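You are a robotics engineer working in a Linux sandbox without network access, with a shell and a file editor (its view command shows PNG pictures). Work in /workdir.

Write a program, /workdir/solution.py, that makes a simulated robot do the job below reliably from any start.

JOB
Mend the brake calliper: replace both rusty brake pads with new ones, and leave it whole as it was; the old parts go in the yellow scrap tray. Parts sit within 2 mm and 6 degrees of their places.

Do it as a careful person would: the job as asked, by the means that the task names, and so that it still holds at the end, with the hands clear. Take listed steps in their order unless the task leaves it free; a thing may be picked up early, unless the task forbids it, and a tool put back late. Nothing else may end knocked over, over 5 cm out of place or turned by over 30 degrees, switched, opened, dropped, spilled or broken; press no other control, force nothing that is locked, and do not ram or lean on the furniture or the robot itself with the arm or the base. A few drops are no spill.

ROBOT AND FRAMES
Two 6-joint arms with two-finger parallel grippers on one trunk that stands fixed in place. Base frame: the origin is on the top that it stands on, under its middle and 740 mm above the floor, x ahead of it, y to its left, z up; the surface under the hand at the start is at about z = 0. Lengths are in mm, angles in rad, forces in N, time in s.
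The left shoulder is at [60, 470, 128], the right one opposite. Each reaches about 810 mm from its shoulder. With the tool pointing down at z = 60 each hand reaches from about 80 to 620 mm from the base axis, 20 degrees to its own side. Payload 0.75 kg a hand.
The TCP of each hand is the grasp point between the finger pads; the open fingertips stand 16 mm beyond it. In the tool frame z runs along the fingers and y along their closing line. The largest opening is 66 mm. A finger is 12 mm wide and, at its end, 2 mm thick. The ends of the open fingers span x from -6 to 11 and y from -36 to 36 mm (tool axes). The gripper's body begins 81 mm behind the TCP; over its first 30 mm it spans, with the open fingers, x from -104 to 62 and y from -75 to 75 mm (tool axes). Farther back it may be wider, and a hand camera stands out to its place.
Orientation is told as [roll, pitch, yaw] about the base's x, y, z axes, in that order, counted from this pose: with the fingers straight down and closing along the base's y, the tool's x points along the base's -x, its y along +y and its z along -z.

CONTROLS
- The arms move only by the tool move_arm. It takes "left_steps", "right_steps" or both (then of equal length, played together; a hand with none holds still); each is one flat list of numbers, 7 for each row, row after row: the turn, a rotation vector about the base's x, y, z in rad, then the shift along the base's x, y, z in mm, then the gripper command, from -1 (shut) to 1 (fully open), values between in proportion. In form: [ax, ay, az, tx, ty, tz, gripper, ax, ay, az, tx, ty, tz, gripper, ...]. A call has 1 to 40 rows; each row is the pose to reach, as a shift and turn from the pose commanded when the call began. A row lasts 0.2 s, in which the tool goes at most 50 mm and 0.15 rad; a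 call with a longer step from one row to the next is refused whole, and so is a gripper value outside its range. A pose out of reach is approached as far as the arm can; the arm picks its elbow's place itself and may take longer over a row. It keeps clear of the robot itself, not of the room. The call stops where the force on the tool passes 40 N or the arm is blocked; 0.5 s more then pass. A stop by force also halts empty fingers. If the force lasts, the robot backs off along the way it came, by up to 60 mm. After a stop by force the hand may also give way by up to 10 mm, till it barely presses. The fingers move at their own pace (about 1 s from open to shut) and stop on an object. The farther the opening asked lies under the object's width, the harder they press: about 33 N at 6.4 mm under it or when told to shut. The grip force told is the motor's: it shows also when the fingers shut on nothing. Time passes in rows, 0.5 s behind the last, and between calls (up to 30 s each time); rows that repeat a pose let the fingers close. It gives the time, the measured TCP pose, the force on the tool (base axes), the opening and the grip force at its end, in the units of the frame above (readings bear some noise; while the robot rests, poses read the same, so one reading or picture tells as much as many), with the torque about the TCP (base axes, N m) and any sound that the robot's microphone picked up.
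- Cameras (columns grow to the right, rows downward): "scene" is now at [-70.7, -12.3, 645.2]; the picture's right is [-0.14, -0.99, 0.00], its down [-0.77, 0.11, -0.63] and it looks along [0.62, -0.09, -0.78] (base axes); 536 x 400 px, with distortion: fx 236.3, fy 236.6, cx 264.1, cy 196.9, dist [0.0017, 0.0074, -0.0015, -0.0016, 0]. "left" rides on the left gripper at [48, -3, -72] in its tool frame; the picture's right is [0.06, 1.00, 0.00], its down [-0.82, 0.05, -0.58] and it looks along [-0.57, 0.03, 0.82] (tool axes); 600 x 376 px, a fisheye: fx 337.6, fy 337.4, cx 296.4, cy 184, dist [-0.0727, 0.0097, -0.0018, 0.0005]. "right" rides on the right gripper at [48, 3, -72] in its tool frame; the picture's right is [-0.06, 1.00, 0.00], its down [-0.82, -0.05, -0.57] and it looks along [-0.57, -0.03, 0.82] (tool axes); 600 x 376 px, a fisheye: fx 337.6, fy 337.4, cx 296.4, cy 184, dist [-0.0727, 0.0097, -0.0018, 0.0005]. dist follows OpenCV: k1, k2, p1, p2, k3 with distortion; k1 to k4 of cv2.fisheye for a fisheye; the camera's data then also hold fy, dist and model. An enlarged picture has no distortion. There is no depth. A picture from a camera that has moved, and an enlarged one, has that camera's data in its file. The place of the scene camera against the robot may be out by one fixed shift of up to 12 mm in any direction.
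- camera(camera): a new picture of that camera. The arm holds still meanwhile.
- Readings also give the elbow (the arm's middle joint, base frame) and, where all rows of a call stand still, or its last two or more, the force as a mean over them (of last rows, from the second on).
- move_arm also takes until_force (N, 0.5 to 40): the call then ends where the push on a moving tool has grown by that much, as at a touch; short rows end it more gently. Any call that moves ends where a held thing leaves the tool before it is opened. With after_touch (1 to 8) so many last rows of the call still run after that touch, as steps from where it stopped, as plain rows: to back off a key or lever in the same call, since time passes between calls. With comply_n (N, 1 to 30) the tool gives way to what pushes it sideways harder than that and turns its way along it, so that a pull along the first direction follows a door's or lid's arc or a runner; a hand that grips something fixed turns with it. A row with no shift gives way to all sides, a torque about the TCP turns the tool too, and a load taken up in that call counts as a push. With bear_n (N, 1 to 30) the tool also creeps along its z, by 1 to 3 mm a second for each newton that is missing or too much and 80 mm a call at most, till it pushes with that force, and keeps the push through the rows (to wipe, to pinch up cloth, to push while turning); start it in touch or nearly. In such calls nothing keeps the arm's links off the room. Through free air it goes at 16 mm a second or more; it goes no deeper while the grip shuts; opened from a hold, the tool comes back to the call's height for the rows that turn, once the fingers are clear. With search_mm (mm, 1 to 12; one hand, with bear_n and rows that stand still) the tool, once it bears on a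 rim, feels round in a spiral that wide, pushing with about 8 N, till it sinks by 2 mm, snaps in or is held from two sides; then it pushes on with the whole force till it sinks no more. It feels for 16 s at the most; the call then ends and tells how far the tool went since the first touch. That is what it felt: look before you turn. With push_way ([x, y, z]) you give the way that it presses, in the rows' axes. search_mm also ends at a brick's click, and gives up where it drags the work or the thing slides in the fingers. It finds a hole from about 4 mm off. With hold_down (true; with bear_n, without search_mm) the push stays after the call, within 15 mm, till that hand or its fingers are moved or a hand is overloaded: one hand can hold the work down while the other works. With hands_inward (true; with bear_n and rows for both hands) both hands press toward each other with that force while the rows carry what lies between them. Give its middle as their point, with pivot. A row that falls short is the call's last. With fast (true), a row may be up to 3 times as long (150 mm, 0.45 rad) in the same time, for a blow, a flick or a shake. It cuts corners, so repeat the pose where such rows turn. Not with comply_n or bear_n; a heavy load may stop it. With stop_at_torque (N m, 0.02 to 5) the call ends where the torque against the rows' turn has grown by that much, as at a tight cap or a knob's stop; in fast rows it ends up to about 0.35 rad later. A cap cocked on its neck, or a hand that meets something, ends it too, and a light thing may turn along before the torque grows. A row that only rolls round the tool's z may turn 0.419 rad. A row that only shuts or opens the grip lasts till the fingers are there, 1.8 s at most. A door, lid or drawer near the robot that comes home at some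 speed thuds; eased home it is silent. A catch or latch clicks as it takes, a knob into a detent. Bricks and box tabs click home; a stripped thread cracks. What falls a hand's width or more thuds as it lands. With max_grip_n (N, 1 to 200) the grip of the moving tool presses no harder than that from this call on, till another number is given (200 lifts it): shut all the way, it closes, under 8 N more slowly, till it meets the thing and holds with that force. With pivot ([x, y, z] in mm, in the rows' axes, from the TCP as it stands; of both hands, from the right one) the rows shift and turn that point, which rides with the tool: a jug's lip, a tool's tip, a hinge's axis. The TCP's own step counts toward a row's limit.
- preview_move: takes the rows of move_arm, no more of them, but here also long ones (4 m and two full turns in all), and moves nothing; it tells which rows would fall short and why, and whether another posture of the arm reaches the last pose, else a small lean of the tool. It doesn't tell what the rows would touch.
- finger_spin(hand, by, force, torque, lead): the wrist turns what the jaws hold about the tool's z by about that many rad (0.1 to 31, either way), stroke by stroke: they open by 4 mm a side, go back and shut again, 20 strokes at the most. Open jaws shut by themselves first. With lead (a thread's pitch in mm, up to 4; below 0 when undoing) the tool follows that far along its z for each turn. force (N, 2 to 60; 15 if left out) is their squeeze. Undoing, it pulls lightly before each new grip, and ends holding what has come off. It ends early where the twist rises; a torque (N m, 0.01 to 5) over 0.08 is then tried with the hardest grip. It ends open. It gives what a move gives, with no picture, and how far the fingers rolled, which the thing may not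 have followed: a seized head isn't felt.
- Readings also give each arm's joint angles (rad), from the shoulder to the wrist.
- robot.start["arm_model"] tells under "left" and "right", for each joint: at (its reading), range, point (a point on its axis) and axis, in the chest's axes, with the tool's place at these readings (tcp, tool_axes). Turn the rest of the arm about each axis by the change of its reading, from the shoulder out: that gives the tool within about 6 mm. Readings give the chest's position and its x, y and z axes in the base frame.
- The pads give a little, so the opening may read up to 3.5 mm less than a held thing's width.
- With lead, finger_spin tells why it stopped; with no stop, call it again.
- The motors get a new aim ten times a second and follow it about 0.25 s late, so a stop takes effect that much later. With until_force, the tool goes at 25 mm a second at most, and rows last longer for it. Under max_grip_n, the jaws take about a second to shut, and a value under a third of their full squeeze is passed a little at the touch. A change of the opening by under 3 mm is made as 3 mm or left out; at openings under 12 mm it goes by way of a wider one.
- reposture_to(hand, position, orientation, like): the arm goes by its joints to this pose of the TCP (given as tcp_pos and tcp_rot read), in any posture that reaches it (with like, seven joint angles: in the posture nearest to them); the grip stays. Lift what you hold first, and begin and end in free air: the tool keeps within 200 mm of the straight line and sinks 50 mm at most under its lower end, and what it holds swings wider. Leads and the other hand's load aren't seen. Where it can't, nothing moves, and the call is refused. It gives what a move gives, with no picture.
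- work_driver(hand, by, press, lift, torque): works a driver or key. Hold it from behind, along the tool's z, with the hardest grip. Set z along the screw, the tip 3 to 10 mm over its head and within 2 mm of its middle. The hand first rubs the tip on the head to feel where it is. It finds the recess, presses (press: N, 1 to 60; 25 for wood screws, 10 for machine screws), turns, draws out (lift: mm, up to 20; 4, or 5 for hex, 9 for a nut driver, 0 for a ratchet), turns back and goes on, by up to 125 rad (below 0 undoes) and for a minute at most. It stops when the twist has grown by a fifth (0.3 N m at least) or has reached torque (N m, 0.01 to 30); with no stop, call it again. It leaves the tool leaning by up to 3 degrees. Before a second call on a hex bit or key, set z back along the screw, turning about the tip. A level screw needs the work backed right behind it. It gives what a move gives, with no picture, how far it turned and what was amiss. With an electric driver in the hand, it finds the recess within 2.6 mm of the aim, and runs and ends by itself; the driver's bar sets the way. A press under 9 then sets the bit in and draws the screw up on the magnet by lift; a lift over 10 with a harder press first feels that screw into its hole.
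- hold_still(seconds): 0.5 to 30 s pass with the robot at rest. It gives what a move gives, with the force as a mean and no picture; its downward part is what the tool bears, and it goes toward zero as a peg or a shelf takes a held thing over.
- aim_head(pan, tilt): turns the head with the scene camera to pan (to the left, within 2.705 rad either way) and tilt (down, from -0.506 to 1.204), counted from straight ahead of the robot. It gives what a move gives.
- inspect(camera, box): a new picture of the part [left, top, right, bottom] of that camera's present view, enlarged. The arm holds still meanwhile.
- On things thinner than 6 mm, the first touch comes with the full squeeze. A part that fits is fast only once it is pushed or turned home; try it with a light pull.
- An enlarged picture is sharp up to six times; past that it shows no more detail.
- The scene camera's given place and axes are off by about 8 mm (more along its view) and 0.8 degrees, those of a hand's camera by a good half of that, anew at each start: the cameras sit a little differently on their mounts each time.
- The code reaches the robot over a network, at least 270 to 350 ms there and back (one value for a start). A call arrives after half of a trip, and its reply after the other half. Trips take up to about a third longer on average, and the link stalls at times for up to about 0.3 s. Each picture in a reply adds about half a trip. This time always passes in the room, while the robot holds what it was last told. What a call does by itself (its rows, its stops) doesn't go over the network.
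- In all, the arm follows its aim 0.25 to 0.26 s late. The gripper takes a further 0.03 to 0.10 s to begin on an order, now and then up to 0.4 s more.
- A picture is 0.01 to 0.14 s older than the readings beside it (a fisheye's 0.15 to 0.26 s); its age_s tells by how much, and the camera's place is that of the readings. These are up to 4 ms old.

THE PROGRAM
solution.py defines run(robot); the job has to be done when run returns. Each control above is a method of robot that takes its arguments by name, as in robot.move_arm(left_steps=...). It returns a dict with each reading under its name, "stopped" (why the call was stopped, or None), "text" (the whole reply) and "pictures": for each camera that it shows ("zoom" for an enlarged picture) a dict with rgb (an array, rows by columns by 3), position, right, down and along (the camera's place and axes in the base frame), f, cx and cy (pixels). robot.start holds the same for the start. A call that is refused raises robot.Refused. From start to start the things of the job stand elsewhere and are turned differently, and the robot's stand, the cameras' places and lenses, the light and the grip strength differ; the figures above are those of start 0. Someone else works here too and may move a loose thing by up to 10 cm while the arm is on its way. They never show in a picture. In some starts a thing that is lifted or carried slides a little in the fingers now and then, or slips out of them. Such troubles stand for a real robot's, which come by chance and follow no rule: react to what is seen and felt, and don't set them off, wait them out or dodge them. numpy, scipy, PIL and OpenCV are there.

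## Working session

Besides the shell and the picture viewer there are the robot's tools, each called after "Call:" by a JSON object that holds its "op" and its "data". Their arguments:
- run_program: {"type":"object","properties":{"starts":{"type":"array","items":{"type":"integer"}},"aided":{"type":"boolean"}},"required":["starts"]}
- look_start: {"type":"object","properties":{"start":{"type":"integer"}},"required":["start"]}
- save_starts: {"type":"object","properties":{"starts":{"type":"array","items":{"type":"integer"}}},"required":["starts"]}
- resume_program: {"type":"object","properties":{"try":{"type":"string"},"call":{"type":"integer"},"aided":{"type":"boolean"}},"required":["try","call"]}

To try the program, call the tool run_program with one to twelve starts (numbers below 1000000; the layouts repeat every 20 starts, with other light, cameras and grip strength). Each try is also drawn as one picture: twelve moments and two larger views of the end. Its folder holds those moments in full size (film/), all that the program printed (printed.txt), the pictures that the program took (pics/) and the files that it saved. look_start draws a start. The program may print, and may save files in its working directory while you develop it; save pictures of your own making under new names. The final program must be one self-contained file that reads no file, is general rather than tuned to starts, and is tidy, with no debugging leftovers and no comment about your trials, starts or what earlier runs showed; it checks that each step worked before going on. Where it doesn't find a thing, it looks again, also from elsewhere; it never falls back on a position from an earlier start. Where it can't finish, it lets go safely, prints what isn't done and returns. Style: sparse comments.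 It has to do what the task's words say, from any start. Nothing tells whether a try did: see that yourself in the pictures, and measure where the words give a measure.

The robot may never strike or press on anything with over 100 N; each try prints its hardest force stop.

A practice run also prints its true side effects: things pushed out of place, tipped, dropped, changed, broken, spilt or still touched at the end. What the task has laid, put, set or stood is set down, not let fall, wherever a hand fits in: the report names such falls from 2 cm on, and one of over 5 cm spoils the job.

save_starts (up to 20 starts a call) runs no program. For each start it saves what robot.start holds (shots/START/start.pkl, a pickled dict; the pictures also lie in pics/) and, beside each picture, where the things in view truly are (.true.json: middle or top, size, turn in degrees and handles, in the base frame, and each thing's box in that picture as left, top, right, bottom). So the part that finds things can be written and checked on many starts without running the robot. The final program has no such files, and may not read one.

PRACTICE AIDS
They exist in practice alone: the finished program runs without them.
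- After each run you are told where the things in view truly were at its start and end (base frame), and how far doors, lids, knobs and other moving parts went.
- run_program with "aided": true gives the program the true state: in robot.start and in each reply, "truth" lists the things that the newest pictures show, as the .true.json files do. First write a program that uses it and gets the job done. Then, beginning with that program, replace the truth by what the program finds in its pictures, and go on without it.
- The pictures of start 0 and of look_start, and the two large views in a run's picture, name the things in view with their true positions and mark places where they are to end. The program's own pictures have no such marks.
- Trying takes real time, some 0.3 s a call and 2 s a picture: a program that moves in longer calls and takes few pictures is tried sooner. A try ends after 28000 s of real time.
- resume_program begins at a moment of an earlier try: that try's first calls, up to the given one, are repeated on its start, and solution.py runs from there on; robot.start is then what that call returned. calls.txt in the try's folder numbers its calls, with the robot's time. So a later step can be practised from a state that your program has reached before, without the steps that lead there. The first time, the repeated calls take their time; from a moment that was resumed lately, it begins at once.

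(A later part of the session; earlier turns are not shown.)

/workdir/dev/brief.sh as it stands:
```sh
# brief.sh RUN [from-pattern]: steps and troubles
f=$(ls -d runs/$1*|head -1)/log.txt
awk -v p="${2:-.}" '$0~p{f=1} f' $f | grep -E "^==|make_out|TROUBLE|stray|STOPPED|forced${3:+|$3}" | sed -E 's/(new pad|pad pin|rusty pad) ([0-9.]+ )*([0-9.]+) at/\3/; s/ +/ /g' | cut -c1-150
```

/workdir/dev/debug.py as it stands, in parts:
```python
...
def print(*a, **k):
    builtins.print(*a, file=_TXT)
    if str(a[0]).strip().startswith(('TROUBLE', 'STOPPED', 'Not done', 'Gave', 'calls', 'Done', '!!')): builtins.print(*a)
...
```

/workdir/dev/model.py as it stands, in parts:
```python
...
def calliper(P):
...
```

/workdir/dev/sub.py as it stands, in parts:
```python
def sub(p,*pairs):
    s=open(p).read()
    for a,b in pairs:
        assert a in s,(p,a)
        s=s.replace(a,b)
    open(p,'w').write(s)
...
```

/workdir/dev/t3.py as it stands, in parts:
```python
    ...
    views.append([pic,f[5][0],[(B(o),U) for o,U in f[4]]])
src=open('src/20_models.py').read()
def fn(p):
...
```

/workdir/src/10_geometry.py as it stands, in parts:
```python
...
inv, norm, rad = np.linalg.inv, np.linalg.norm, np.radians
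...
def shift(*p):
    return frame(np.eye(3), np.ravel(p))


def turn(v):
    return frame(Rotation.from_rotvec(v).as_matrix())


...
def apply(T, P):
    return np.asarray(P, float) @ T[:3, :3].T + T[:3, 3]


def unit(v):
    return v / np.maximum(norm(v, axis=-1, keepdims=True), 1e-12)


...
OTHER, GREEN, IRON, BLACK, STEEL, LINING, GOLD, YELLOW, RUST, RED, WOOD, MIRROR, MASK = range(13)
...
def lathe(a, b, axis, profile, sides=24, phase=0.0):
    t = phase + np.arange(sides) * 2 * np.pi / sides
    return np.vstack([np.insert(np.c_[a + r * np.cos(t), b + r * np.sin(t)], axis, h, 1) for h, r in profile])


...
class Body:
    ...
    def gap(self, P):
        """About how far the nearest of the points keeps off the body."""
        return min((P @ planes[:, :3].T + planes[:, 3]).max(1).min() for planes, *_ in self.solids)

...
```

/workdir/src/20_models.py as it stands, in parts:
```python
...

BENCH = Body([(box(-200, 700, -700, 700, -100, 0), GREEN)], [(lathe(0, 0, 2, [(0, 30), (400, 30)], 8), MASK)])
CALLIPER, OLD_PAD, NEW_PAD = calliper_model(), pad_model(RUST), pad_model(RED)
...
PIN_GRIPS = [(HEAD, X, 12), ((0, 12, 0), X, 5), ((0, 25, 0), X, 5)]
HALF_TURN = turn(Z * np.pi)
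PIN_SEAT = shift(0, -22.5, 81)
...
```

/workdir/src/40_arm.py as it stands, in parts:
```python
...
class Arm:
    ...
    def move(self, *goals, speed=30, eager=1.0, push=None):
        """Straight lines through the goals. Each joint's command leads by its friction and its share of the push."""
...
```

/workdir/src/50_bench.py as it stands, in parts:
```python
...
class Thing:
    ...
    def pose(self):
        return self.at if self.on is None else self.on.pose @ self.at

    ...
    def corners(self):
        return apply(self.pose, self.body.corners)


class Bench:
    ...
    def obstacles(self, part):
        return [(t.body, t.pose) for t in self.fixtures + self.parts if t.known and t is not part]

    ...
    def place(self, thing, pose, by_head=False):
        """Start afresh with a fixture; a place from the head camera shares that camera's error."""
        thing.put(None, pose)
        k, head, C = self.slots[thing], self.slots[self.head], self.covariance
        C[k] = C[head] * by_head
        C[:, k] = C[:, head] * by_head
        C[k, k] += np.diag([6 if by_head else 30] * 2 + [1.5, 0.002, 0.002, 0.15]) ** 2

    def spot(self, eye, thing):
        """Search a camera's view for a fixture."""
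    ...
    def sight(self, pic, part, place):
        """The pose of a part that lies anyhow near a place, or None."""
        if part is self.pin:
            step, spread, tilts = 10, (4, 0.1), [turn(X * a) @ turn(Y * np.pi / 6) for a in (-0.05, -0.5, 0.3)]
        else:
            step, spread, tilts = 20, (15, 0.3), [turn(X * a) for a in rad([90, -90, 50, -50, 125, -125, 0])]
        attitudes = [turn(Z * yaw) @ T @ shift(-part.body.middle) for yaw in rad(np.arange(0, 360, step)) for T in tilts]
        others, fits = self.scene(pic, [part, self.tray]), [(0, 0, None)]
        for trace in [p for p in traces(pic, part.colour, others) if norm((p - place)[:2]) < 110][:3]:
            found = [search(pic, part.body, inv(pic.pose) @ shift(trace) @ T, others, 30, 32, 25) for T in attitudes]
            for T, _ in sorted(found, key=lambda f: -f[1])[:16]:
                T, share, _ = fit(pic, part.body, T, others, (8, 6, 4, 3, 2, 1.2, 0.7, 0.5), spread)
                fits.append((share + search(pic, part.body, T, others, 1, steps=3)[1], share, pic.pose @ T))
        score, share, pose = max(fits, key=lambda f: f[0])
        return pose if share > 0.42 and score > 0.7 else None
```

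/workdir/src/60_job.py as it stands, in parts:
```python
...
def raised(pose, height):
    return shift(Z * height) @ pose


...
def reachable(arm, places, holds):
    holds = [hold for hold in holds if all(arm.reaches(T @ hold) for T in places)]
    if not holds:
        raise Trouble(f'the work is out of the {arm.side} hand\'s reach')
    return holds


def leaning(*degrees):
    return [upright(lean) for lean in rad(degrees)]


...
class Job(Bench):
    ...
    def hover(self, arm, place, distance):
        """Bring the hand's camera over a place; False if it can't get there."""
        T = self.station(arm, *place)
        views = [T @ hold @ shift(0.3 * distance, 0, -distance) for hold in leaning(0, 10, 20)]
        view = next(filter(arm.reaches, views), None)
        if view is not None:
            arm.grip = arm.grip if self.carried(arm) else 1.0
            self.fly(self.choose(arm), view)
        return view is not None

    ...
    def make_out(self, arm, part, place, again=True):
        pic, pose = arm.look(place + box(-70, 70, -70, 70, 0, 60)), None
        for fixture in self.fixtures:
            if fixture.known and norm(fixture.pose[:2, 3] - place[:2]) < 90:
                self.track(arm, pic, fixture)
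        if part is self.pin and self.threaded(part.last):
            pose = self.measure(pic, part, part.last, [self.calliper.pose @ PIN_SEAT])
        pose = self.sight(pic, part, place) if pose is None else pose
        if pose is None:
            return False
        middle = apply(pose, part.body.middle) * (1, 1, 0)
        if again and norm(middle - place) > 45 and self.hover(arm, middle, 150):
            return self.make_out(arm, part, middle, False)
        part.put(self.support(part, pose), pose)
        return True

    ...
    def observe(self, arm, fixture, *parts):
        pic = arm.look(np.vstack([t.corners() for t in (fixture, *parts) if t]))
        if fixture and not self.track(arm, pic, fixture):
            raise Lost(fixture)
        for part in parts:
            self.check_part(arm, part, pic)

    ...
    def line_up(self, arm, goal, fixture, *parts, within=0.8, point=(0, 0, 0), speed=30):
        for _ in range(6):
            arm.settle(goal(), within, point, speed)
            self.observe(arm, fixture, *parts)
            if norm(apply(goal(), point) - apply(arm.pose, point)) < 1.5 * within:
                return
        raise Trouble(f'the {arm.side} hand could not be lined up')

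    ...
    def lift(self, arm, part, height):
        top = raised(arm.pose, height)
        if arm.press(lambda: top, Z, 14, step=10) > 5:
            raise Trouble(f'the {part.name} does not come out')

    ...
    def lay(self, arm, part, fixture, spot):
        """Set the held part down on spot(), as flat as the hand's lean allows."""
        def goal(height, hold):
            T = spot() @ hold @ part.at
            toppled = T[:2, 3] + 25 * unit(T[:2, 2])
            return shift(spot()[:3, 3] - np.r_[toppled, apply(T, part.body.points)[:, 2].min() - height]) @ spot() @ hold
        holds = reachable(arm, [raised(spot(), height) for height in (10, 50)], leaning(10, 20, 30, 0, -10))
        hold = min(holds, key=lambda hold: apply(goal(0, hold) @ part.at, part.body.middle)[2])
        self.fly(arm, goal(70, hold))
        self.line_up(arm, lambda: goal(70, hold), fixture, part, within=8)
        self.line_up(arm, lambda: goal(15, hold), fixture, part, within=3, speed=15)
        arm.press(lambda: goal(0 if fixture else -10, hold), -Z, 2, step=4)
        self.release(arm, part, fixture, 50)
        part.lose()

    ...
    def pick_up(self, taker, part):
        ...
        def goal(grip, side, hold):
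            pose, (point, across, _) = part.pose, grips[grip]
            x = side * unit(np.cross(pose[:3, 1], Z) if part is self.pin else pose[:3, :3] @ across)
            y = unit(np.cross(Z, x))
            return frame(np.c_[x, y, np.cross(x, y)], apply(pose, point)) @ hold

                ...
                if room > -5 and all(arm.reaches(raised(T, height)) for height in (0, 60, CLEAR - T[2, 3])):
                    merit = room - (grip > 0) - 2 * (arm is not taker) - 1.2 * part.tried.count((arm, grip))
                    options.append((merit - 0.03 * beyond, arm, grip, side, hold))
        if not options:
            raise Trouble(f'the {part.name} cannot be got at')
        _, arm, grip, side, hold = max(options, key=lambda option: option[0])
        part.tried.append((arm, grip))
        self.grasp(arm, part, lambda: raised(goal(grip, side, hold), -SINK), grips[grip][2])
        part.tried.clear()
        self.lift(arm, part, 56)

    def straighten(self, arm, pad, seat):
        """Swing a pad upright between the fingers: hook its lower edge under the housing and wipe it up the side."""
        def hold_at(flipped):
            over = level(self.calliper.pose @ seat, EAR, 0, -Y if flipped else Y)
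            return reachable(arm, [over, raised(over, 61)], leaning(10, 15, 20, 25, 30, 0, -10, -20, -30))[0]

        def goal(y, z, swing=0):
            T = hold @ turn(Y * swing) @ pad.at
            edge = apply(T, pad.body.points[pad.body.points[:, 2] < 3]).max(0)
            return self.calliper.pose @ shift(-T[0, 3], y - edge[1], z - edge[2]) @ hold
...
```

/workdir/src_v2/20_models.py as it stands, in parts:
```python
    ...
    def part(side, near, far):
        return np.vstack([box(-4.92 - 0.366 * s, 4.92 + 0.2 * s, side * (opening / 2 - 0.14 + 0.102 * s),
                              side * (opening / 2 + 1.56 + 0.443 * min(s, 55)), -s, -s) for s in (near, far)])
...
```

```bash
cd /workdir && bash dev/brief.sh 021_start44 "forced drop" | head -60; echo; bash dev/brief.sh 021_start51 "forced drop" | head -60; echo;  bash dev/brief.sh 021_start3 "forced drop" | head -70
```

```text
!! forced drop pad pin 59 0.27 [243.3 -89.1 141.8]
 TROUBLE 59 the held thing left the tool 
== recover 59
== remove_pin 62
 64 make_out right pad pin [244.1 -61. 0. ] True [243.5 -53. 11.1] [16.4 29.1 -6.6] None [0.7, 0.7]
== scrap 64
== lay 88
 105 make_out left rusty pad [225.4 292.5 0. ] True [222.5 303.3 11. ] [ 0.8 -125.1 127.4] scrap tray [0.79, 0.79]
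== scrap 105
== lay 134
 148 make_out left rusty pad [249. 299.4 0. ] False None [0.08, 0.13]
 148 make_out left rusty pad [224. 211. 0.] False None [0.08, 0.13]
 151 make_out right rusty pad [224. 211. 0.] True [222.1 200. 3. ] [-15.9 0.1 1.1] scrap tray [0.49, 0.91]
== fit_pad 151
 TROUBLE 235 the right hand could not be lined up 0.73 0.93
== recover 235
== fit_pad 238
== fit_pad 261
== fit_pin 332
== pick_up 332
 stray grasp 12 [241.7 -62.6 4.7] [ 12. -1.1 -10.6] room 10.7
!! forced drop pad pin 363 -0.13 [233.9 -46.4 136.5]
 TROUBLE 363 the held thing left the tool 
== recover 363
== fit_pin 367
 369 make_out right pad pin [238.5 -24.2 0. ] False None [0.36, 0.44]
 372 make_out left pad pin [238.5 -24.2 0. ] False None [0.53, 0.61]
 379 make_out right pad pin [138.3 -53.2 0. ] True [123. -52.1 3.1] [ 20.9 20. -92.6] None [0.51, 0.51]
 379 make_out right pad pin [ 191.7 -131.4 19.3] True [123. -52.1 3.1] [ 20.9 20. -92.6] None [0.51, 0.51]
== pick_up 379
 stray grasp 12 [113. -51.3 -0.9] [ -0. -0. -94.3] room 6.1
== lay 414
 439 make_out right pad pin [ 185.6 -204.2 0. ] True [ 187.7 -217.1 8.6] [ 6.7 30.1 0.4] None [0.58, 0.68]
== pick_up 439
 stray grasp 12 [ 187.4 -227. 3.5] [12. -0.1 -1.3] room 9.4
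== withdraw 509

!! forced drop pad pin 59 0.7 [ 283.5 -117.9 145.2]
 TROUBLE 59 the held thing left the tool 
== recover 59
== remove_pin 62
 66 make_out right pad pin [ 326.1 -122. 0. ] True [ 319.6 -106.7 2. ] [ 40.7 15.7 -152.1] None [0.58, 0.58]
 66 make_out right pad pin [283.1 -92.4 0. ] True [ 319.6 -106.7 2. ] [ 40.7 15.7 -152.1] None [0.58, 0.58]
== scrap 66
== lay 90
 103 make_out left rusty pad [337.8 289.1 0. ] True [335.5 297.7 11.8] [ -0.3 -124.6 126.9] scrap tray [0.8, 0.8]
== scrap 103
== lay 132
 148 make_out left rusty pad [333. 203.9 0. ] True [331.6 196.4 11.3] [-88.6 1.1 -0.5] scrap tray [0.93, 1.0]
== fit_pad 148
== fit_pad 206
== fit_pin 260
== pick_up 260
 stray grasp 12 [315.6 -97.6 -1.1] [ 3.5 -16.3 -155.2] room 2.0
 TROUBLE 265 the pad pin is not where it was 0.12 0.12 0.11 0.25 0.30
== recover 265
== fit_pin 268
 270 make_out right pad pin [ 325.9 -120.8 0. ] True [ 333.8 -117.5 3.3] [ 41.6 15. -153.9] None [0.93, 1.0]
== pick_up 270
 stray grasp 5 [ 338.3 -128.5 -1.8] [ 3.2 -16.5 -157.2] room 4.2
== lay 307
 325 make_out right pad pin [200.3 -49.1 0. ] True [200.6 -66.3 8.2] [-3.3 30.4 -0.2] None [0.62, 0.66]
== pick_up 325
 stray grasp 12 [200.8 -76.3 4.7] [12. 0.1 0.7] room 10.7
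!! forced drop pad pin 360 0.77 [320.9 -70.7 138.8]
 TROUBLE 360 the held thing left the tool 
== recover 360
== fit_pin 364
 366 make_out right pad pin [320.9 -41. 0. ] False None [0.53, 0.58]
 371 make_out left pad pin [373.1 -16.8 0. ] True [380.6 -56.4 -10.1] [16.2 28.1 17.6] None [0.62, 0.64]
 371 make_out left pad pin [320.9 -41. 0. ] True [380.6 -56.4 -10.1] [16.2 28.1 17.6] None [0.62, 0.64]
== pick_up 371
 stray grasp 5 [375.1 -33.5 -5.7] [25. 0.4 2. ] room -2.5
 TROUBLE 376 the pad pin is not where it was 0.00 0.05 0.00 0.11 0.10
== recover 376
== fit_pin 379
 381 make_out right pad pin [377.2 -42.2 -0. ] True [378.6 -37.8 23. ] [-25.7 22.5 7.6] None [0.55, 0.56]
== pick_up 381
 stray grasp 12 [380.7 -46.7 22.9] [11.9 1.4 13.2] room 16.7
 TROUBLE 440 the pad pin is not where it was 0.13 0.43 0.32 0.13 0.43 0.18 0.35 0.14 0.30 0.17 0.18 0.18
== recover 440
== fit_pin 443
 TROUBLE 447 the pad pin is not where it was 0.18 0.28 0.34 0.14 0.48 0.16 0.43 0.17 0.26 0.15 0.15 0.17
== recover 447
== fit_pin 450
 TROUBLE 508 the right hand could not be lined up 0.93 0.98 0.74
 TROUBLE 508 the right hand could not be lined up 0.93 0.98 0.74
== withdraw 508
== lay 509

!! forced drop pad pin 59 0.26 [ 126.6 -180.8 143.1]
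 TROUBLE 59 the held thing left the tool 
== recover 59
== remove_pin 62
 64 make_out right pad pin [ 126.2 -155.6 0. ] False None [0.47, 0.54]
 67 make_out left pad pin [ 126.2 -155.6 0. ] False None [0.19, 0.2]
 74 make_out right pad pin [-45.7 50.5 0. ] True [-49.6 35.8 21. ] [ 11.5 25.3 -19.6] None [0.39, 0.44]
 74 make_out right pad pin [-42.5 -9.2 6. ] True [-49.6 35.8 21. ] [ 11.5 25.3 -19.6] None [0.39, 0.44]
== scrap 74
== lay 102
 116 make_out left rusty pad [131.9 189.4 0. ] True [130.4 198.3 10.9] [ -0.7 -125.8 126.6] scrap tray [0.96, 0.96]
== scrap 116
== lay 148
 162 make_out left rusty pad [127.8 103.5 0. ] True [126.5 103.2 11.2] [-86.2 0.8 -0.6] scrap tray [0.91, 0.91]
== fit_pad 162
== fit_pad 213
== fit_pin 258
== pick_up 258
 stray grasp 5 [-40.5 58.9 19.9] [ 12. -1.1 -10.1] room -3.9
 TROUBLE 273 the pad pin is not where it was 0.03 0.02 0.03 0.05 0.06
== recover 273
== fit_pin 276
 278 make_out right pad pin [-44. 50.1 0. ] False None [0.4, 0.42]
 281 make_out left pad pin [-44. 50.1 0. ] False None [0.37, 0.42]
 286 make_out right pad pin [301.1 14.3 5.1] False None [0.37, 0.38]
 289 make_out left pad pin [301.1 14.3 5.1] False None [0.38, 0.38]
 291 make_out left pad pin [ 32.2 390.1 4.9] False None [0.25, 0.26]
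 293 make_out left pad pin [115.2 397.4 4.8] False None [0.31, 0.32]
 295 make_out right pad pin [ 104.4 -391.9 5. ] False None [0.28, 0.3]
 297 make_out right pad pin [66. 50.1 0. ] False None [0.38, 0.44]
 300 make_out left pad pin [66. 50.1 0. ] False None [0.4, 0.41]
 303 make_out right pad pin [-44. 160.1 0. ] False None []
 306 make_out left pad pin [-44. 160.1 0. ] False None []
 309 make_out right pad pin [-44. -59.9 0. ] False None [0.36, 0.37]
 312 make_out left pad pin [-44. -59.9 0. ] False None [0.31, 0.33]
 315 make_out right pad pin [-154. 50.1 0. ] False None []
 318 make_out left pad pin [-154. 50.1 0. ] False None []
 TROUBLE 318 the pad pin was not found 
== recover 318
== fit_pin 320
 323 make_out right pad pin [-44. 50.1 0. ] False None []
 328 make_out left pad pin [-38.3 -39.3 0. ] False None [0.37, 0.39]
 328 make_out left pad pin [-44. 50.1 0. ] False None [0.37, 0.39]
 333 make_out right pad pin [301. 14.3 5.1] False None [0.38, 0.39]
 336 make_out left pad pin [301. 14.3 5.1] False None [0.37, 0.37]
 338 make_out left pad pin [ 28.6 389.8 4.9] False None [0.23, 0.26]
 340 make_out left pad pin [115.1 397.4 4.8] False None [0.31, 0.34]
 342 make_out right pad pin [ 104.3 -391.9 5. ] False None [0.18, 0.28]
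 344 make_out right pad pin [66. 50.1 0. ] False None [0.37, 0.37]
 349 make_out left pad pin [ 29.3 -37. 0. ] False None [0.31, 0.32]
 349 make_out left pad pin [66. 50.1 0. ] False None [0.31, 0.32]
 352 make_out right pad pin [-44. 160.1 0. ] False None []
 355 make_out left pad pin [-44. 160.1 0. ] False None []
 358 make_out right pad pin [-44. -59.9 0. ] False None [0.41, 0.43]
 361 make_out left pad pin [-44. -59.9 0. ] False None [0.3, 0.33]
 364 make_out right pad pin [-154. 50.1 0. ] False None []
 367 make_out left pad pin [-154. 50.1 0. ] False None []
 TROUBLE 367 the pad pin was not found 
== recover 367
== fit_pin 369
 372 make_out right pad pin [-44. 50.1 0. ] False None []
 375 make_out left pad pin [-44. 50.1 0. ] False None [0.4, 0.48]
 380 make_out right pad pin [301. 14.3 5.1] False None [0.37, 0.38]
 383 make_out left pad pin [301. 14.3 5.1] False None [0.37, 0.38]
 385 make_out left pad pin [ 32.1 390.1 4.9] False None [0.27, 0.27]
 387 make_out left pad pin [115.1 397.4 4.8] False None [0.3, 0.35]
 389 make_out right pad pin [ 108.9 -394.1 5. ] False None [0.18, 0.3]
 391 make_out right pad pin [66. 50.1 0. ] False None [0.32, 0.33]
 396 make_out left pad pin [ 27.7 -32.9 0. ] False None [0.33, 0.34]
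 396 make_out left pad pin [66. 50.1 0. ] False None [0.33, 0.34]
```

View /workdir/runs/021_start44/film.png

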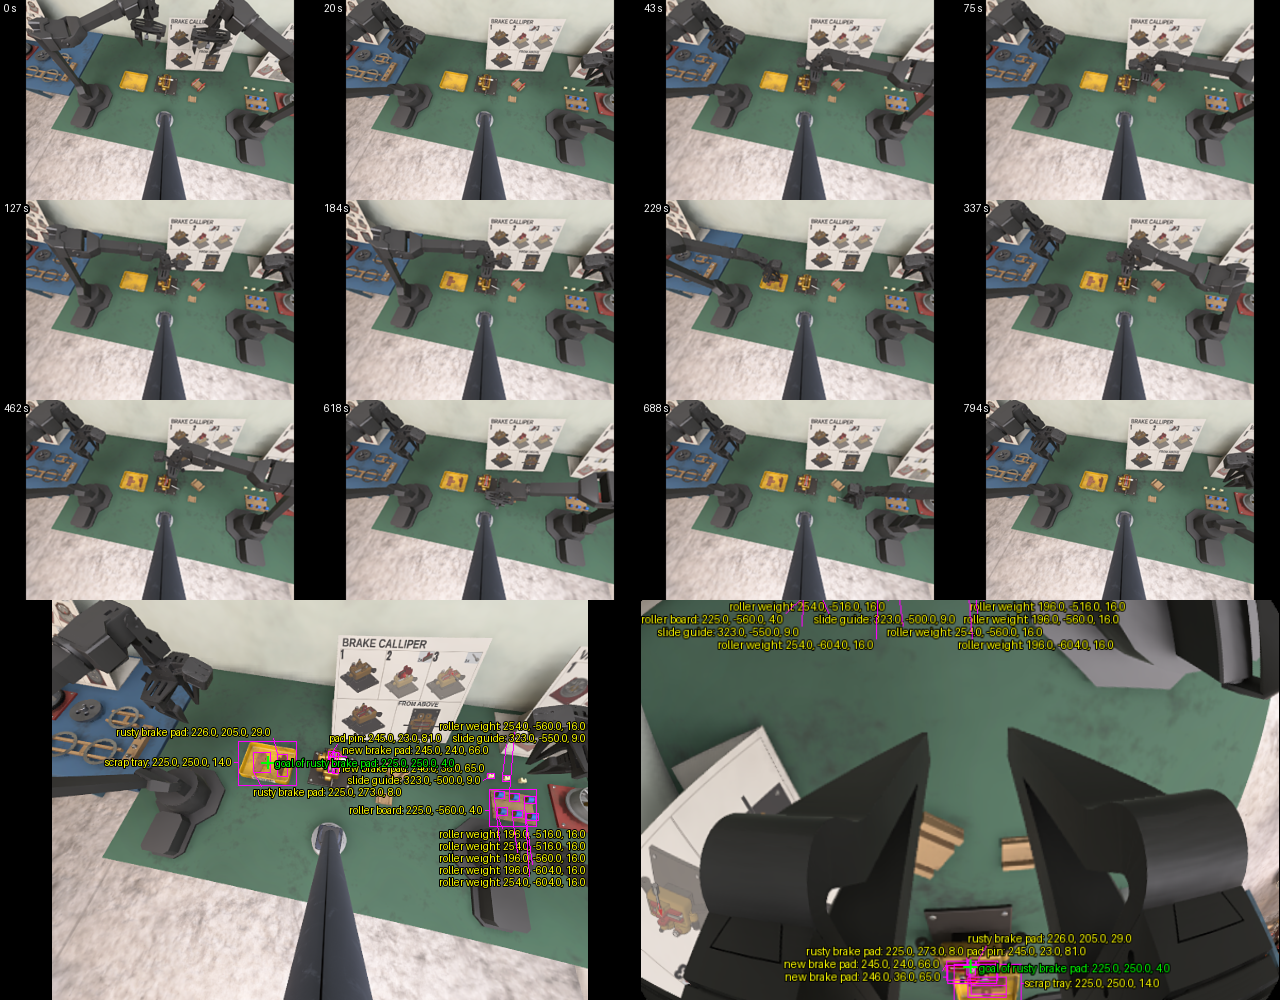

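```bash
cd /workdir && awk '/def scrap/,/def fit_pad/' src_v2/60_job.py | head -50; awk '$1>=128 && $1<=151' runs/021_start44/log.txt | cut -c1-190; cat dev/sights.py; python3 dev/show.py 021_start3 3 0.75 64,67,74,405,407,411 2>&1 | tail -2
```

```text
    def scrap(self, pad):
        arm, tray = self.left, self.tray
        if pad.on is tray:
            return
        self.find(tray)
        if pad.on is self.calliper:
            self.lift_pad(arm, pad, 56)
            self.observe(arm, self.calliper, pad)
        facing = pad.pose[:3, 1]

        def leaning(height, tilt):
            return level(tray.pose, [0, 0, 5.5 + height], 0, facing) @ shift(0, -10, 0) @ turn(X * tilt)

        def goal(height, tilt):
            return leaning(height, tilt) @ inv(pad.at)
        tilt = next((t for t in (0.35, 0.2) if arm.reaches(goal(0, t))), 0.05)
        self.fly(arm, goal(70, 0))
        self.line_up(arm, lambda: goal(70, 0), tray, pad, within=8)
        self.line_up(arm, lambda: goal(15, tilt), tray, pad, within=3, speed=15)
        arm.press(lambda: goal(0, tilt), -Z, 2, step=4)
        self.release(arm, pad, tray, 50)
        pad.put(tray, leaning(0, np.pi / 2))

    def seated(self, pad, seat):
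        error = offset(seat @ shift(0, 0, 25), inv(self.calliper.pose) @ pad.pose @ shift(0, 0, 25))
        return norm(error[:3]) < 2 and norm(error[3:]) < rad(5)

    def fit_pad(self, seat):
     128 push [0.  0.  4.6] went [ 0.1 -0.2  7.8] err [ 0.1 -0.5 -2.2] F [-1.5  0.8 -6.5] w 19.6
     129 push [0.  0.  6.3] went [ 1.2 -1.2 13.9] err [ 1.3 -2.   3.9] F [ 0.9 -0.1 -4.5] w 19.6
     130 push [0.  0.  3.2] went [-0.9  2.2  9. ] err [ 1.  -0.6 -1. ] F [-0.1  0.3 -6.6] w 19.6
     131 push [0. 0. 4.] went [-0.8 -0.7 10.5] err [ 0.3 -1.1  0.5] F [ 1.1  0.1 -5.3] w 19.6
     132 push [0.  0.  3.7] went [ 0.4 -1.2  9.7] err [ 0.6 -2.4 -0.3] F [ 1.8 -1.9 -4.3] w 19.6
     133 push [0. 0. 0.] went [ 0.2  0.2 -0.2] err [ 0.2  0.2 -0.2] F [-0.7  1.7 -2.1] w 19.6
 134 l calliper True 0.66 tip [ -0.6 -10.2 142.5] F [-0.7  1.7 -2.1] w 19.6
   134 rusty pad 0.72 at [  0.7 -11.2 105.3] [-0.5 -0.3 -0.1] in hand [ -1.1  -5.5 -36.9] [ -0.   15.  179.3]
 136 l scrap tray True 0.92 tip [  4.2  37.9 113.2] F [ 1.  -0.7  1.9] w 19.6
   136 rusty pad 0.27 0.53 0.53 0.23 0.21 0.50 0.09 0.47 0.15 0.19 0.13 0.03 at [ 3.4 52.  77.8] [ -0.5 -32.  176.9] in hand [ -1.   -5.3 -37.7] [  0.1  14.4 179.3]
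 138 l scrap tray True 0.85 tip [ 3.7 40.5 54.5] F [-0.7 -1.8  2.8] w 19.6
   138 rusty pad 0.32 0.44 0.44 0.30 0.19 0.28 0.14 0.45 0.16 0.19 0.15 0.20 at [ 2.6 55.4 20.4] [ -0.5 -33.9 176.5] in hand [ -1.4  -4.4 -37. ] [ -0.1  13.5 179.5]
     139 push [-0. -0. -0.] went [ 1.1  1.5 -7. ] err [-1.3  1.4 -3. ] F [-3.2  1.8  0.7] w 19.6
     140 push [-0. -0. -0.] went [ 1.9 -1.  -5.1] err [ 0.1  0.9 -1.1] F [0.1 1.4 6.1] w 19.6
     141 push [-0. -0. -0.] went [ 0.1 -3.3  0. ] err [ 0.4 -2.2  4. ] F [-1.5  3.9 14.4] w 19.6
     142 push [0. 0. 0.] went [ 0.2 -0.4  0.1] err [ 0.2 -0.4  0.1] F [1.5 0.5 6.6] w 19.6
 146 l scrap tray True 0.82 tip [ -1.9   2.2 151.5] F [-1.4  5.6 -3. ] w 65.7
 148 l scrap tray True 0.80 tip [-29.6 -83.7 154.9] F [ 3.9 -5.1  1.7] w 65.7
 148 make_out left rusty pad [249.  299.4   0. ] False  None [0.08, 0.13]
 148 make_out left rusty pad [224. 211.   0.] False  None [0.08, 0.13]
 151 r scrap tray True 0.92 tip [ -1.2 141.6 124.9] F [1.4 2.7 1.9] w 65.3
 151 make_out right rusty pad [224. 211.   0.] True [222.1 200.    3. ] [-15.9   0.1   1.1] scrap tray [0.49, 0.91]
"""sights.py RUN[,RUN] [name]: rerun traces+sight on the logged make_out pictures"""
from show import *
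class Fake(Bench):
    def __init__(s,others): s.pin=Thing('pad pin',PIN,STEEL); s.tray=None; s.others=others
    def scene(s,pic,without=()): return s.others
def cases(runs,name=''):
    for pat in runs.split(','):
      for run in sorted(glob.glob(f'runs/{pat}*')):
        D=pickle.load(open(run+'/log.pkl','rb')); seen=set()
        for n,w,pp,oth in D.get('sights',[]):
            if name not in w or n in seen or D['log'][n-1][1]['camera']=='scene': continue
            seen.add(n); pic=getpic(D,n); pic.pose=pp; F=Fake([(B(o),U) for o,U in oth])
            part=F.pin if 'pin' in w else Thing(w,OLD_PAD,RUST) if 'rust' in w else Thing(w,NEW_PAD,RED)
            yield run[5:],n,pic,F,part
if __name__=='__main__':
    ims=[]
    for run,n,pic,F,part in cases(sys.argv[1],*sys.argv[2:3]):
        t=time.time(); pl=traces(pic,part.colour,F.others); pic.maps={}
        T=F.sight(pic,part,on_level(pic,Z,15)); print(run,n,part.name,len(pl),None if T is None else T[:3,3],round(time.time()-t))
        im=draw(pic,[(part.body,inv(pic.pose)@T)] if T is not None else [])
        for k,(u,v) in enumerate(pic.project(apply(inv(pic.pose),pl[:4])) if len(pl) else []): cv2.putText(im,str(k),(int(u)-6,int(v)+6),0,0.8,(255,0,255),2)
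        im=cv2.resize(im,None,fx=.5,fy=.5,interpolation=cv2.INTER_AREA); cv2.putText(im,f'{run[-2:]}:{n}',(3,14),0,0.5,(255,255,255)); ims.append(im)
    tile(ims,4)
           ~~~~~~~~~~~~~~~~~~~~~~~~~~~~~~~~~~~~~~~~~~~^^^
IndexError: list index out of range
```

```bash
cd /workdir && bash dev/brief.sh 021_start3 "forced drop" | tail -12; cat dev/show.py dev/S.py
```

```text
== pick_up 407
 TROUBLE 407 the pad pin cannot be got at 0.48 0.25 0.29 0.13 0.29 0.29 0.27 0.21 0.14 0.48 0.17 0.18
== recover 407
== fit_pin 409
== pick_up 409
 TROUBLE 409 the pad pin cannot be got at 
== recover 409
== fit_pin 411
== pick_up 411
 TROUBLE 411 the pad pin cannot be got at 
 TROUBLE 411 the pad pin cannot be got at 
== withdraw 411
"""show.py run cols scale call[,call...]  (suffix r = raw)"""
from S import *
def load(run):
    run=glob.glob(f'runs/{run}*')[0]; return pickle.load(open(run+'/log.pkl','rb'))
def B(d): b=Body.__new__(Body); b.__dict__.update(d); return b
np.set_printoptions(legacy="1.25")
def getpic(D,n):
    p=dict(list(D['log'][n-1][2]['pictures'].values())[0]); p['rgb']=cv2.imdecode(p['rgb'],1)
    cam=D['log'][n-1][1]['camera']; return Picture(p,Picture(D['start']['pictures'][cam]).tint())
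if __name__=='__main__':
    D=load(sys.argv[1]); ims=[]
    for a in sys.argv[4].split(','):
        n=int(a.rstrip('r')); pic=getpic(D,n); im=(255*(pic.rgb/255.)**0.8).astype(np.uint8)
        fs=[f for f in D['fits'] if f[0]==n]; best={}
        for f in fs:
            k=(f[1],id(f[2]),round(f[3][0,3]/12) if f[1]=='measure' else 0)
            if k not in best or f[5][1]>best[k][5][1]: best[k]=f
        if not a.endswith('r'):
          for k,f in enumerate(best.values()):
            T=f[5][0];P=outline(B(f[2]),T,[(B(o),U) for o,U in f[4]],600)[0]
            for u,v in pic.project(apply(T,P)): cv2.circle(im,(int(u*8),int(v*8)),6,[(0,255,255),(255,0,255),(0,255,0),(255,255,0)][k%4],-1,cv2.LINE_AA,3)
        s=float(sys.argv[3]); im=cv2.resize(im,None,fx=s,fy=s,interpolation=cv2.INTER_AREA); cv2.putText(im,a,(3,14),0,0.5,(255,255,255)); ims.append(im)
    tile(ims,int(sys.argv[2]))
import glob,pickle,json,sys,time
for _f in sorted(glob.glob('/workdir/src/*.py')): exec(compile(open(_f).read(),_f,'exec'))
np.set_printoptions(linewidth=200,suppress=True,precision=2)
def loadpic(run,n,kind='zoom'):
    j=json.load(open(f'runs/{run}/pics/{n:03d}_{kind}.json'))
    p={k:(np.array(v,float) if isinstance(v,list) else v) for k,v in j.items()}
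    p['rgb']=cv2.imread(f'runs/{run}/pics/{n:03d}_{kind}.png')[...,::-1].copy()
    return p
def draw(pic,scene,scale=1,bodies=None,gamma=1):
    im=cv2.resize((255*(pic.rgb/255.)**gamma).astype(np.uint8),None,fx=scale,fy=scale,interpolation=cv2.INTER_CUBIC)
    for k,(b,T) in enumerate(scene):
        if bodies is not None and k not in bodies: continue
        P=outline(b,T,scene[:k]+scene[k+1:],2500)[0]
        for u,v in (pic.project(apply(T,P))+0.5)*scale-0.5:
            if 0<=u<im.shape[1]-1 and 0<=v<im.shape[0]-1: im[int(round(v)),int(round(u))]=[(0,255,255),(255,0,255),(255,255,0),(0,255,0)][k%4]
    return im
def tile(ims,cols,out='/tmp/m.png'):
    h=max(i.shape[0] for i in ims);w=max(i.shape[1] for i in ims)
    W=np.zeros((h*((len(ims)+cols-1)//cols),w*cols,3),np.uint8)
    for k,i in enumerate(ims): W[(k//cols)*h:(k//cols)*h+i.shape[0],(k%cols)*w:(k%cols)*w+i.shape[1]]=i
    cv2.imwrite(out,W[...,::-1])
def tcp(r,h): return frame(Rotation.from_euler('xyz',r[h+'_tcp_rot']).as_matrix()@np.diag([-1.,1,-1]),r[h+'_tcp_pos'])
```

```bash
cd /workdir && python3 dev/show.py 021_start3 3 0.7 64,67,74 && cp /tmp/m.png /tmp/a.png; python3 dev/show.py 021_start51 3 0.7 66,265,366,371,381,440 && cp /tmp/m.png /tmp/b.png; python3 dev/show.py 021_start44 3 0.7 369,372,379 && cp /tmp/m.png /tmp/c.png; python3 -c "
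import cv2,numpy as np
cv2.imwrite('/tmp/m.png',np.vstack([cv2.imread(f'/tmp/{k}.png') for k in 'abc']))"
```

```text
(no output)
```

View /tmp/m.png

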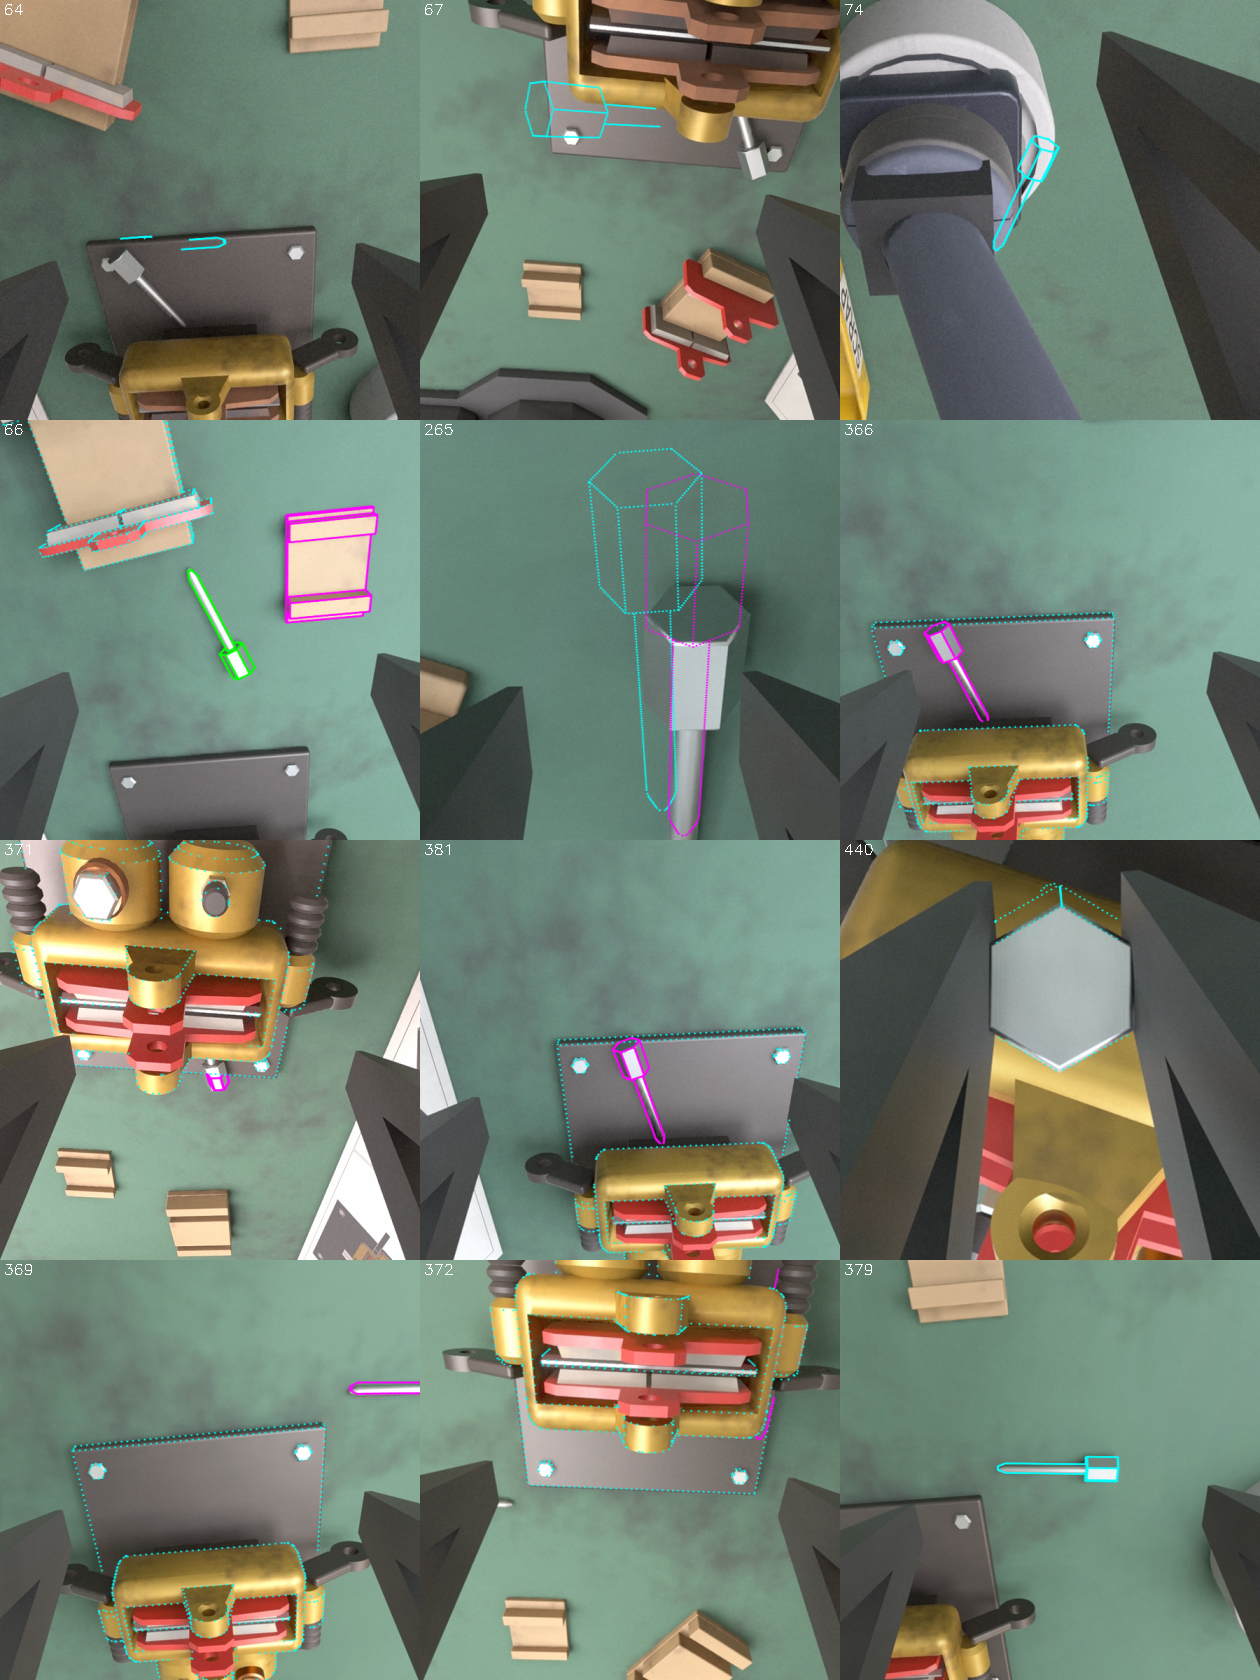

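```bash
cd /workdir && awk '$1>=381 && $1<=508' runs/021_start51/log.txt | grep -v push | sed -E 's/(new pad|pad pin|rusty pad) ([0-9.]+ )*([0-9.]+) at/\3/; s/ +/ /g' | cut -c1-130; echo; awk '$1>=205 && $1<=236' runs/021_start44/log.txt | grep -v push | sed -E 's/ +/ /g' | cut -c1-150
```

```text
 381 r calliper True 0.66 tip [ 25.2 -116.5 154. ] F [ -7. -10.1 -3.4] w 66.0
 381 make_out right pad pin [377.2 -42.2 -0. ] True [378.6 -37.8 23. ] [-25.7 22.5 7.6] None [0.55, 0.56]
 384 0.29 [379. -35.7 16.9] [-25.3 23.2 9.6]
 387 0.14 [379.3 -35.1 15.4] [-24.7 21.8 11.3]
 390 0.33 [379.6 -34.4 14.1] [-23.6 19.2 11.2]
 396 0.40 [379.7 -35.3 14.1] [-24. 19.9 11.5]
 404 0.22 [380. -35.9 14.3] [-24.7 19.2 11.6]
 411 0.20 [380.4 -36.9 16. ] [-24.1 19.3 11. ]
 416 0.37 [379.8 -35.3 14.3] [-24.2 20.4 11.4]
 421 0.22 [380.1 -35.5 14.8] [-23.5 19. 11.2]
 429 0.28 [ 27.3 -66.3 15.4] [-23.2 19.4 11.1] in hand [1. 9.2 2.8] [-31.9 22.4 -7.4]
 439 r calliper True 0.69 tip [ 2.1 -89.2 74. ] F [0.6 1.8 3.4] w 10.9
 446 r calliper True 0.70 tip [ 1.9 -89. 75.5] F [0.1 1. 3.4] w 10.9
 453 r calliper True 0.65 tip [ 1.8 -90.2 74. ] F [0.4 1. 2.8] w 10.9
 454 0.18 [ 2.5 -74.6 74.6] [-16.8 -18.5 -5.6] in hand [ 1. 13.3 -8.1] [-50. 3.8 -3.8]
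 456 r calliper True 0.45 0.70 tip [ 0. -99.4 74.4] F [-2.3 -0.1 2. ] w 10.9
 457 0.31 [ -1.1 -83.7 79.1] [-0.5 -1. -0.2] in hand [-0.4 13.9 -8.9] [-50.3 3. -3.1]
 462 r calliper True 0.73 tip [ 0.5 -89.3 75.7] F [ 0.3 0.4 -1.2] w 10.9
 463 0.83 [ 0.5 -73.5 80.2] [-1.3 -0.3 0.2] in hand [ 0.9 13.5 -9.3] [-51.7 2.6 -3. ]
 469 r calliper True 0.72 tip [ 0.1 -89.2 75.9] F [-1.9 -2.3 -0.2] w 10.9
 470 0.65 [ 1. -74.7 80.1] [-2.6 1.2 -3. ] in hand [ 1.5 12.3 -8.8] [-54.4 2.4 -6.2]
 477 r calliper True 0.73 tip [ 0.1 -87.9 75.2] F [-0.5 -0.6 -2.4] w 10.9
 478 0.75 [ 0.1 -74.9 80.3] [-0.5 -1.4 -0. ] in hand [ 1.3 11.6 -7.6] [-54.9 0.9 -5.3]
 485 r calliper True 0.70 tip [ 0.4 -86.6 75.8] F [ 1.9 1.7 -1. ] w 10.9
 486 0.93 [ 0.8 -72.2 81. ] [ 0. -1.4 -0.2] in hand [ 1.7 12.4 -8.7] [-55. -0.6 -4.7]
 496 r calliper True 0.75 tip [ -0.1 -87.7 75.7] F [ 1.6 1.4 -2.9] w 10.9
 497 0.73 [ 0.8 -74.9 81.4] [ 0.4 0.6 -0.4] in hand [ 2. 11.9 -7.2] [-54.7 -0.2 -5.1]
 507 r calliper True 0.75 tip [ -0. -86.8 75.5] F [-0.9 -1. -1.1] w 10.9
 508 0.74 [ 0.5 -74. 80.8] [-1.2 0.1 0.3] in hand [ 1.7 11.6 -7.3] [-56. 0.1 -4.6]

 210 r calliper True 0.74 tip [ -0.8 7.8 108.8] F [-5.5 -9.6 -2.7] w 19.6
 210 new pad 0.96 at [-0.6 9.8 72. ] [ 0.4 0.2 180. ] in hand [ 0.2 -2.2 -36.8] [ 0.4 10.5 179.6]
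 221 r calliper True 0.73 tip [ 0.1 8.3 106.5] F [ 0.1 -1.3 -1.8] w 19.6
 221 new pad 0.94 at [ 0.3 9.5 69.4] [ 0.1 0.4 179.9] in hand [ 0.1 -3.1 -37. ] [ 0.4 10.8 179.4]
 226 r calliper True 0.75 tip [ -0.2 9.9 108. ] F [ 4.6 8.5 -0.7] w 19.6
 226 new pad 0.96 at [ 0.2 12.2 71. ] [ -0.1 -0.4 179.9] in hand [ 0.3 -2.3 -37. ] [ 0.3 10.5 179.4]
 235 r calliper True 0.73 tip [ 0. 8.7 107.2] F [ 5.6 12.9 -0.2] w 19.6
 235 new pad 0.93 at [ 1. 10.4 70.2] [ 0.4 0. -180. ] in hand [ 0.7 -2.6 -36.9] [ 0.3 10.6 179.5]
```

```bash
cd /workdir && cat > /tmp/e2.py <<'EOF'
import sys; sys.path.insert(0,'dev')
from sub import sub, between
sub('src/60_job.py',
("norm(fixture.pose[:2, 3] - place[:2]) < 90:","norm(fixture.pose[:2, 3] - place[:2]) < 60 + fixture.body.corners.max():"),
("""        holds = reachable(arm, [raised(spot(), height) for height in (10, 50)], leaning(10, 20, 30, 0, -10))
        hold = min(holds, key=lambda hold: apply(goal(0, hold) @ part.at, part.body.middle)[2])
""","""        holds = [hold for hold in leaning(10, 20, 30, 40, 0, -10) if apply(goal(0, hold), CAMERA_CORNER)[2] > 35]
        holds = reachable(arm, [raised(spot(), height) for height in (10, 50)], holds)
        # A pad topples more readily onto its back than onto its lining.
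        hold = min(holds, key=lambda hold: apply(goal(0, hold) @ part.at, part.body.middle - 12 * Y)[2])
"""),
("""        part.tried.clear()
        self.lift(arm, part, 56)
""","""        part.tried.clear()

        def headroom(way):
            return min(body.gap(apply(inv(T) @ shift(way + Z * height) @ part.pose, part.body.points))
                       for body, T in self.obstacles(part) for height in (15, 25, 35, 45))
        if headroom(0) < 2:
            way = max((30 * unit(way * (1, 1, 0)) for way in (end, part.pose[:3, 3] - self.calliper.pose[:3, 3])),
                      key=headroom)
            arm.move(raised(arm.pose, 5), shift(way + Z * 8) @ arm.pose, speed=4)
        self.lift(arm, part, 56)
        self.observe(arm, None, part)
"""),
("for _ in range(6):\n            try:","for _ in range(8):\n            try:"),
("""        views = [T @ hold @ shift(0.3 * distance, 0, -distance) for hold in leaning(0, 10, 20)]
        view = next(filter(arm.reaches, views), None)
""","""        views = [T @ hold @ shift(0.3 * distance, 0, -distance) for hold in leaning(0, 10, 20)]
        view = next(filter(arm.reaches, views), None) if place[0] > 50 else None
"""),
)
sub('src/20_models.py',
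("[(lathe(0, 0, 2, [(0, 30), (400, 30)], 8), MASK)])","[(lathe(0, 0, 2, [(0, 62), (400, 30)], 8), MASK)])"),
("HALF_TURN = ","CAMERA_CORNER = (72, 0, -78)\nHALF_TURN = "))
sub('src/50_bench.py',
("step, spread, tilts = 10, (4, 0.1), [turn(X * a) @ turn(Y * np.pi / 6) for a in (-0.05, -0.5, 0.3)]",
 "step, spread, tilts = 10, (4, 0.03), [turn(X * -0.08) @ turn(Y * np.pi / 6)]"),
("for T, _ in sorted(found, key=lambda f: -f[1])[:16]:","for T, _ in sorted(found, key=lambda f: -f[1])[:len(found) // 6]:"),
("        return pose if share > 0.42 and score > 0.7 else None","        print(round(score,2),round(share,2),end=' ')\n        return pose if share > 0.42 and score > 0.7 else None"))
EOF
python3 /tmp/e2.py; time python3 dev/sights.py 021 pin 2>&1 | cut -c1-100
```

```text
0.66 0.58 021_start3 64 pad pin 4 None 3
0 0 021_start3 67 pad pin 9 None 0
0 0 021_start3 72 pad pin 0 None 0
0 0 021_start3 74 pad pin 0 None 0
0 0 021_start3 278 pad pin 1 None 0
0 0 021_start3 281 pad pin 0 None 0
0.77 0.38 021_start3 286 pad pin 5 None 3
0.7 0.34 021_start3 289 pad pin 6 None 3
0.55 0.13 021_start3 291 pad pin 3 None 1
0.55 0.15 021_start3 293 pad pin 3 None 1
0.53 0.13 021_start3 295 pad pin 6 None 1
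0 0 021_start3 297 pad pin 0 None 0
0.55 0.32 021_start3 300 pad pin 3 None 4
0 0 021_start3 303 pad pin 0 None 0
0 0 021_start3 306 pad pin 1 None 0
0 0 021_start3 309 pad pin 0 None 0
0 0 021_start3 312 pad pin 0 None 0
0 0 021_start3 315 pad pin 1 None 0
0 0 021_start3 318 pad pin 5 None 0
0 0 021_start3 323 pad pin 0 None 0
0 0 021_start3 326 pad pin 0 None 0
0 0 021_start3 328 pad pin 0 None 0
0.78 0.39 021_start3 333 pad pin 6 None 2
0.72 0.37 021_start3 336 pad pin 7 None 4
0.55 0.15 021_start3 338 pad pin 4 None 3
0.55 0.14 021_start3 340 pad pin 3 None 1
0.55 0.14 021_start3 342 pad pin 6 None 1
0.15 0.16 021_start3 344 pad pin 1 None 1
0.76 0.66 021_start3 347 pad pin 3 [99.35 -1.21 -0.25] 4
0 0 021_start3 349 pad pin 0 None 0
0 0 021_start3 352 pad pin 0 None 0
0 0 021_start3 355 pad pin 1 None 0
0 0 021_start3 358 pad pin 0 None 0
0 0 021_start3 361 pad pin 0 None 0
0 0 021_start3 364 pad pin 1 None 0
0 0 021_start3 367 pad pin 5 None 0
0 0 021_start3 372 pad pin 0 None 0
0 0 021_start3 375 pad pin 0 None 0
0.78 0.38 021_start3 380 pad pin 6 None 2
0.71 0.36 021_start3 383 pad pin 7 None 3
0.56 0.14 021_start3 385 pad pin 4 None 2
0.55 0.15 021_start3 387 pad pin 3 None 1
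0.53 0.12 021_start3 389 pad pin 6 None 1
0 0 021_start3 391 pad pin 0 None 0
0.71 0.6 021_start3 394 pad pin 2 [99.57 -5.02  0.39] 3
0 0 021_start3 396 pad pin 0 None 0
0 0 021_start3 399 pad pin 0 None 0
0 0 021_start3 402 pad pin 1 None 0
0 0 021_start3 405 pad pin 0 None 0
0 0 021_start3 407 pad pin 0 None 0
0.9 0.53 021_start44 64 pad pin 6 [243.43 -54.74  11.84] 4
0.75 0.7 021_start44 369 pad pin 5 [151.64  25.72  42.52] 4
0.44 0.4 021_start44 372 pad pin 6 None 1
1.26 0.69 021_start44 377 pad pin 3 [123.24 -52.99   4.89] 2
1.11 0.61 021_start44 379 pad pin 2 [123.04 -51.86   4.63] 2
1.07 0.58 021_start44 439 pad pin 1 [ 187.61 -218.77   11.77] 1
1.33 0.66 021_start51 64 pad pin 5 [ 319.8  -108.25    5.82] 4
1.28 0.63 021_start51 66 pad pin 4 [ 319.74 -106.73    2.02] 4
1.32 0.69 021_start51 270 pad pin 3 [ 333.86 -118.      4.42] 4
1.11 0.63 021_start51 325 pad pin 1 [200.62 -66.3    8.6 ] 1
0.64 0.56 021_start51 366 pad pin 4 None 4
0.96 0.72 021_start51 369 pad pin 5 [377.46 -31.41  13.28] 4
0.68 0.52 021_start51 371 pad pin 9 None 3
0.72 0.58 021_start51 381 pad pin 6 [377.14 -32.13  19.04] 3
real	1m36.451s
user	1m50.477s
sys	0m1.986s
```

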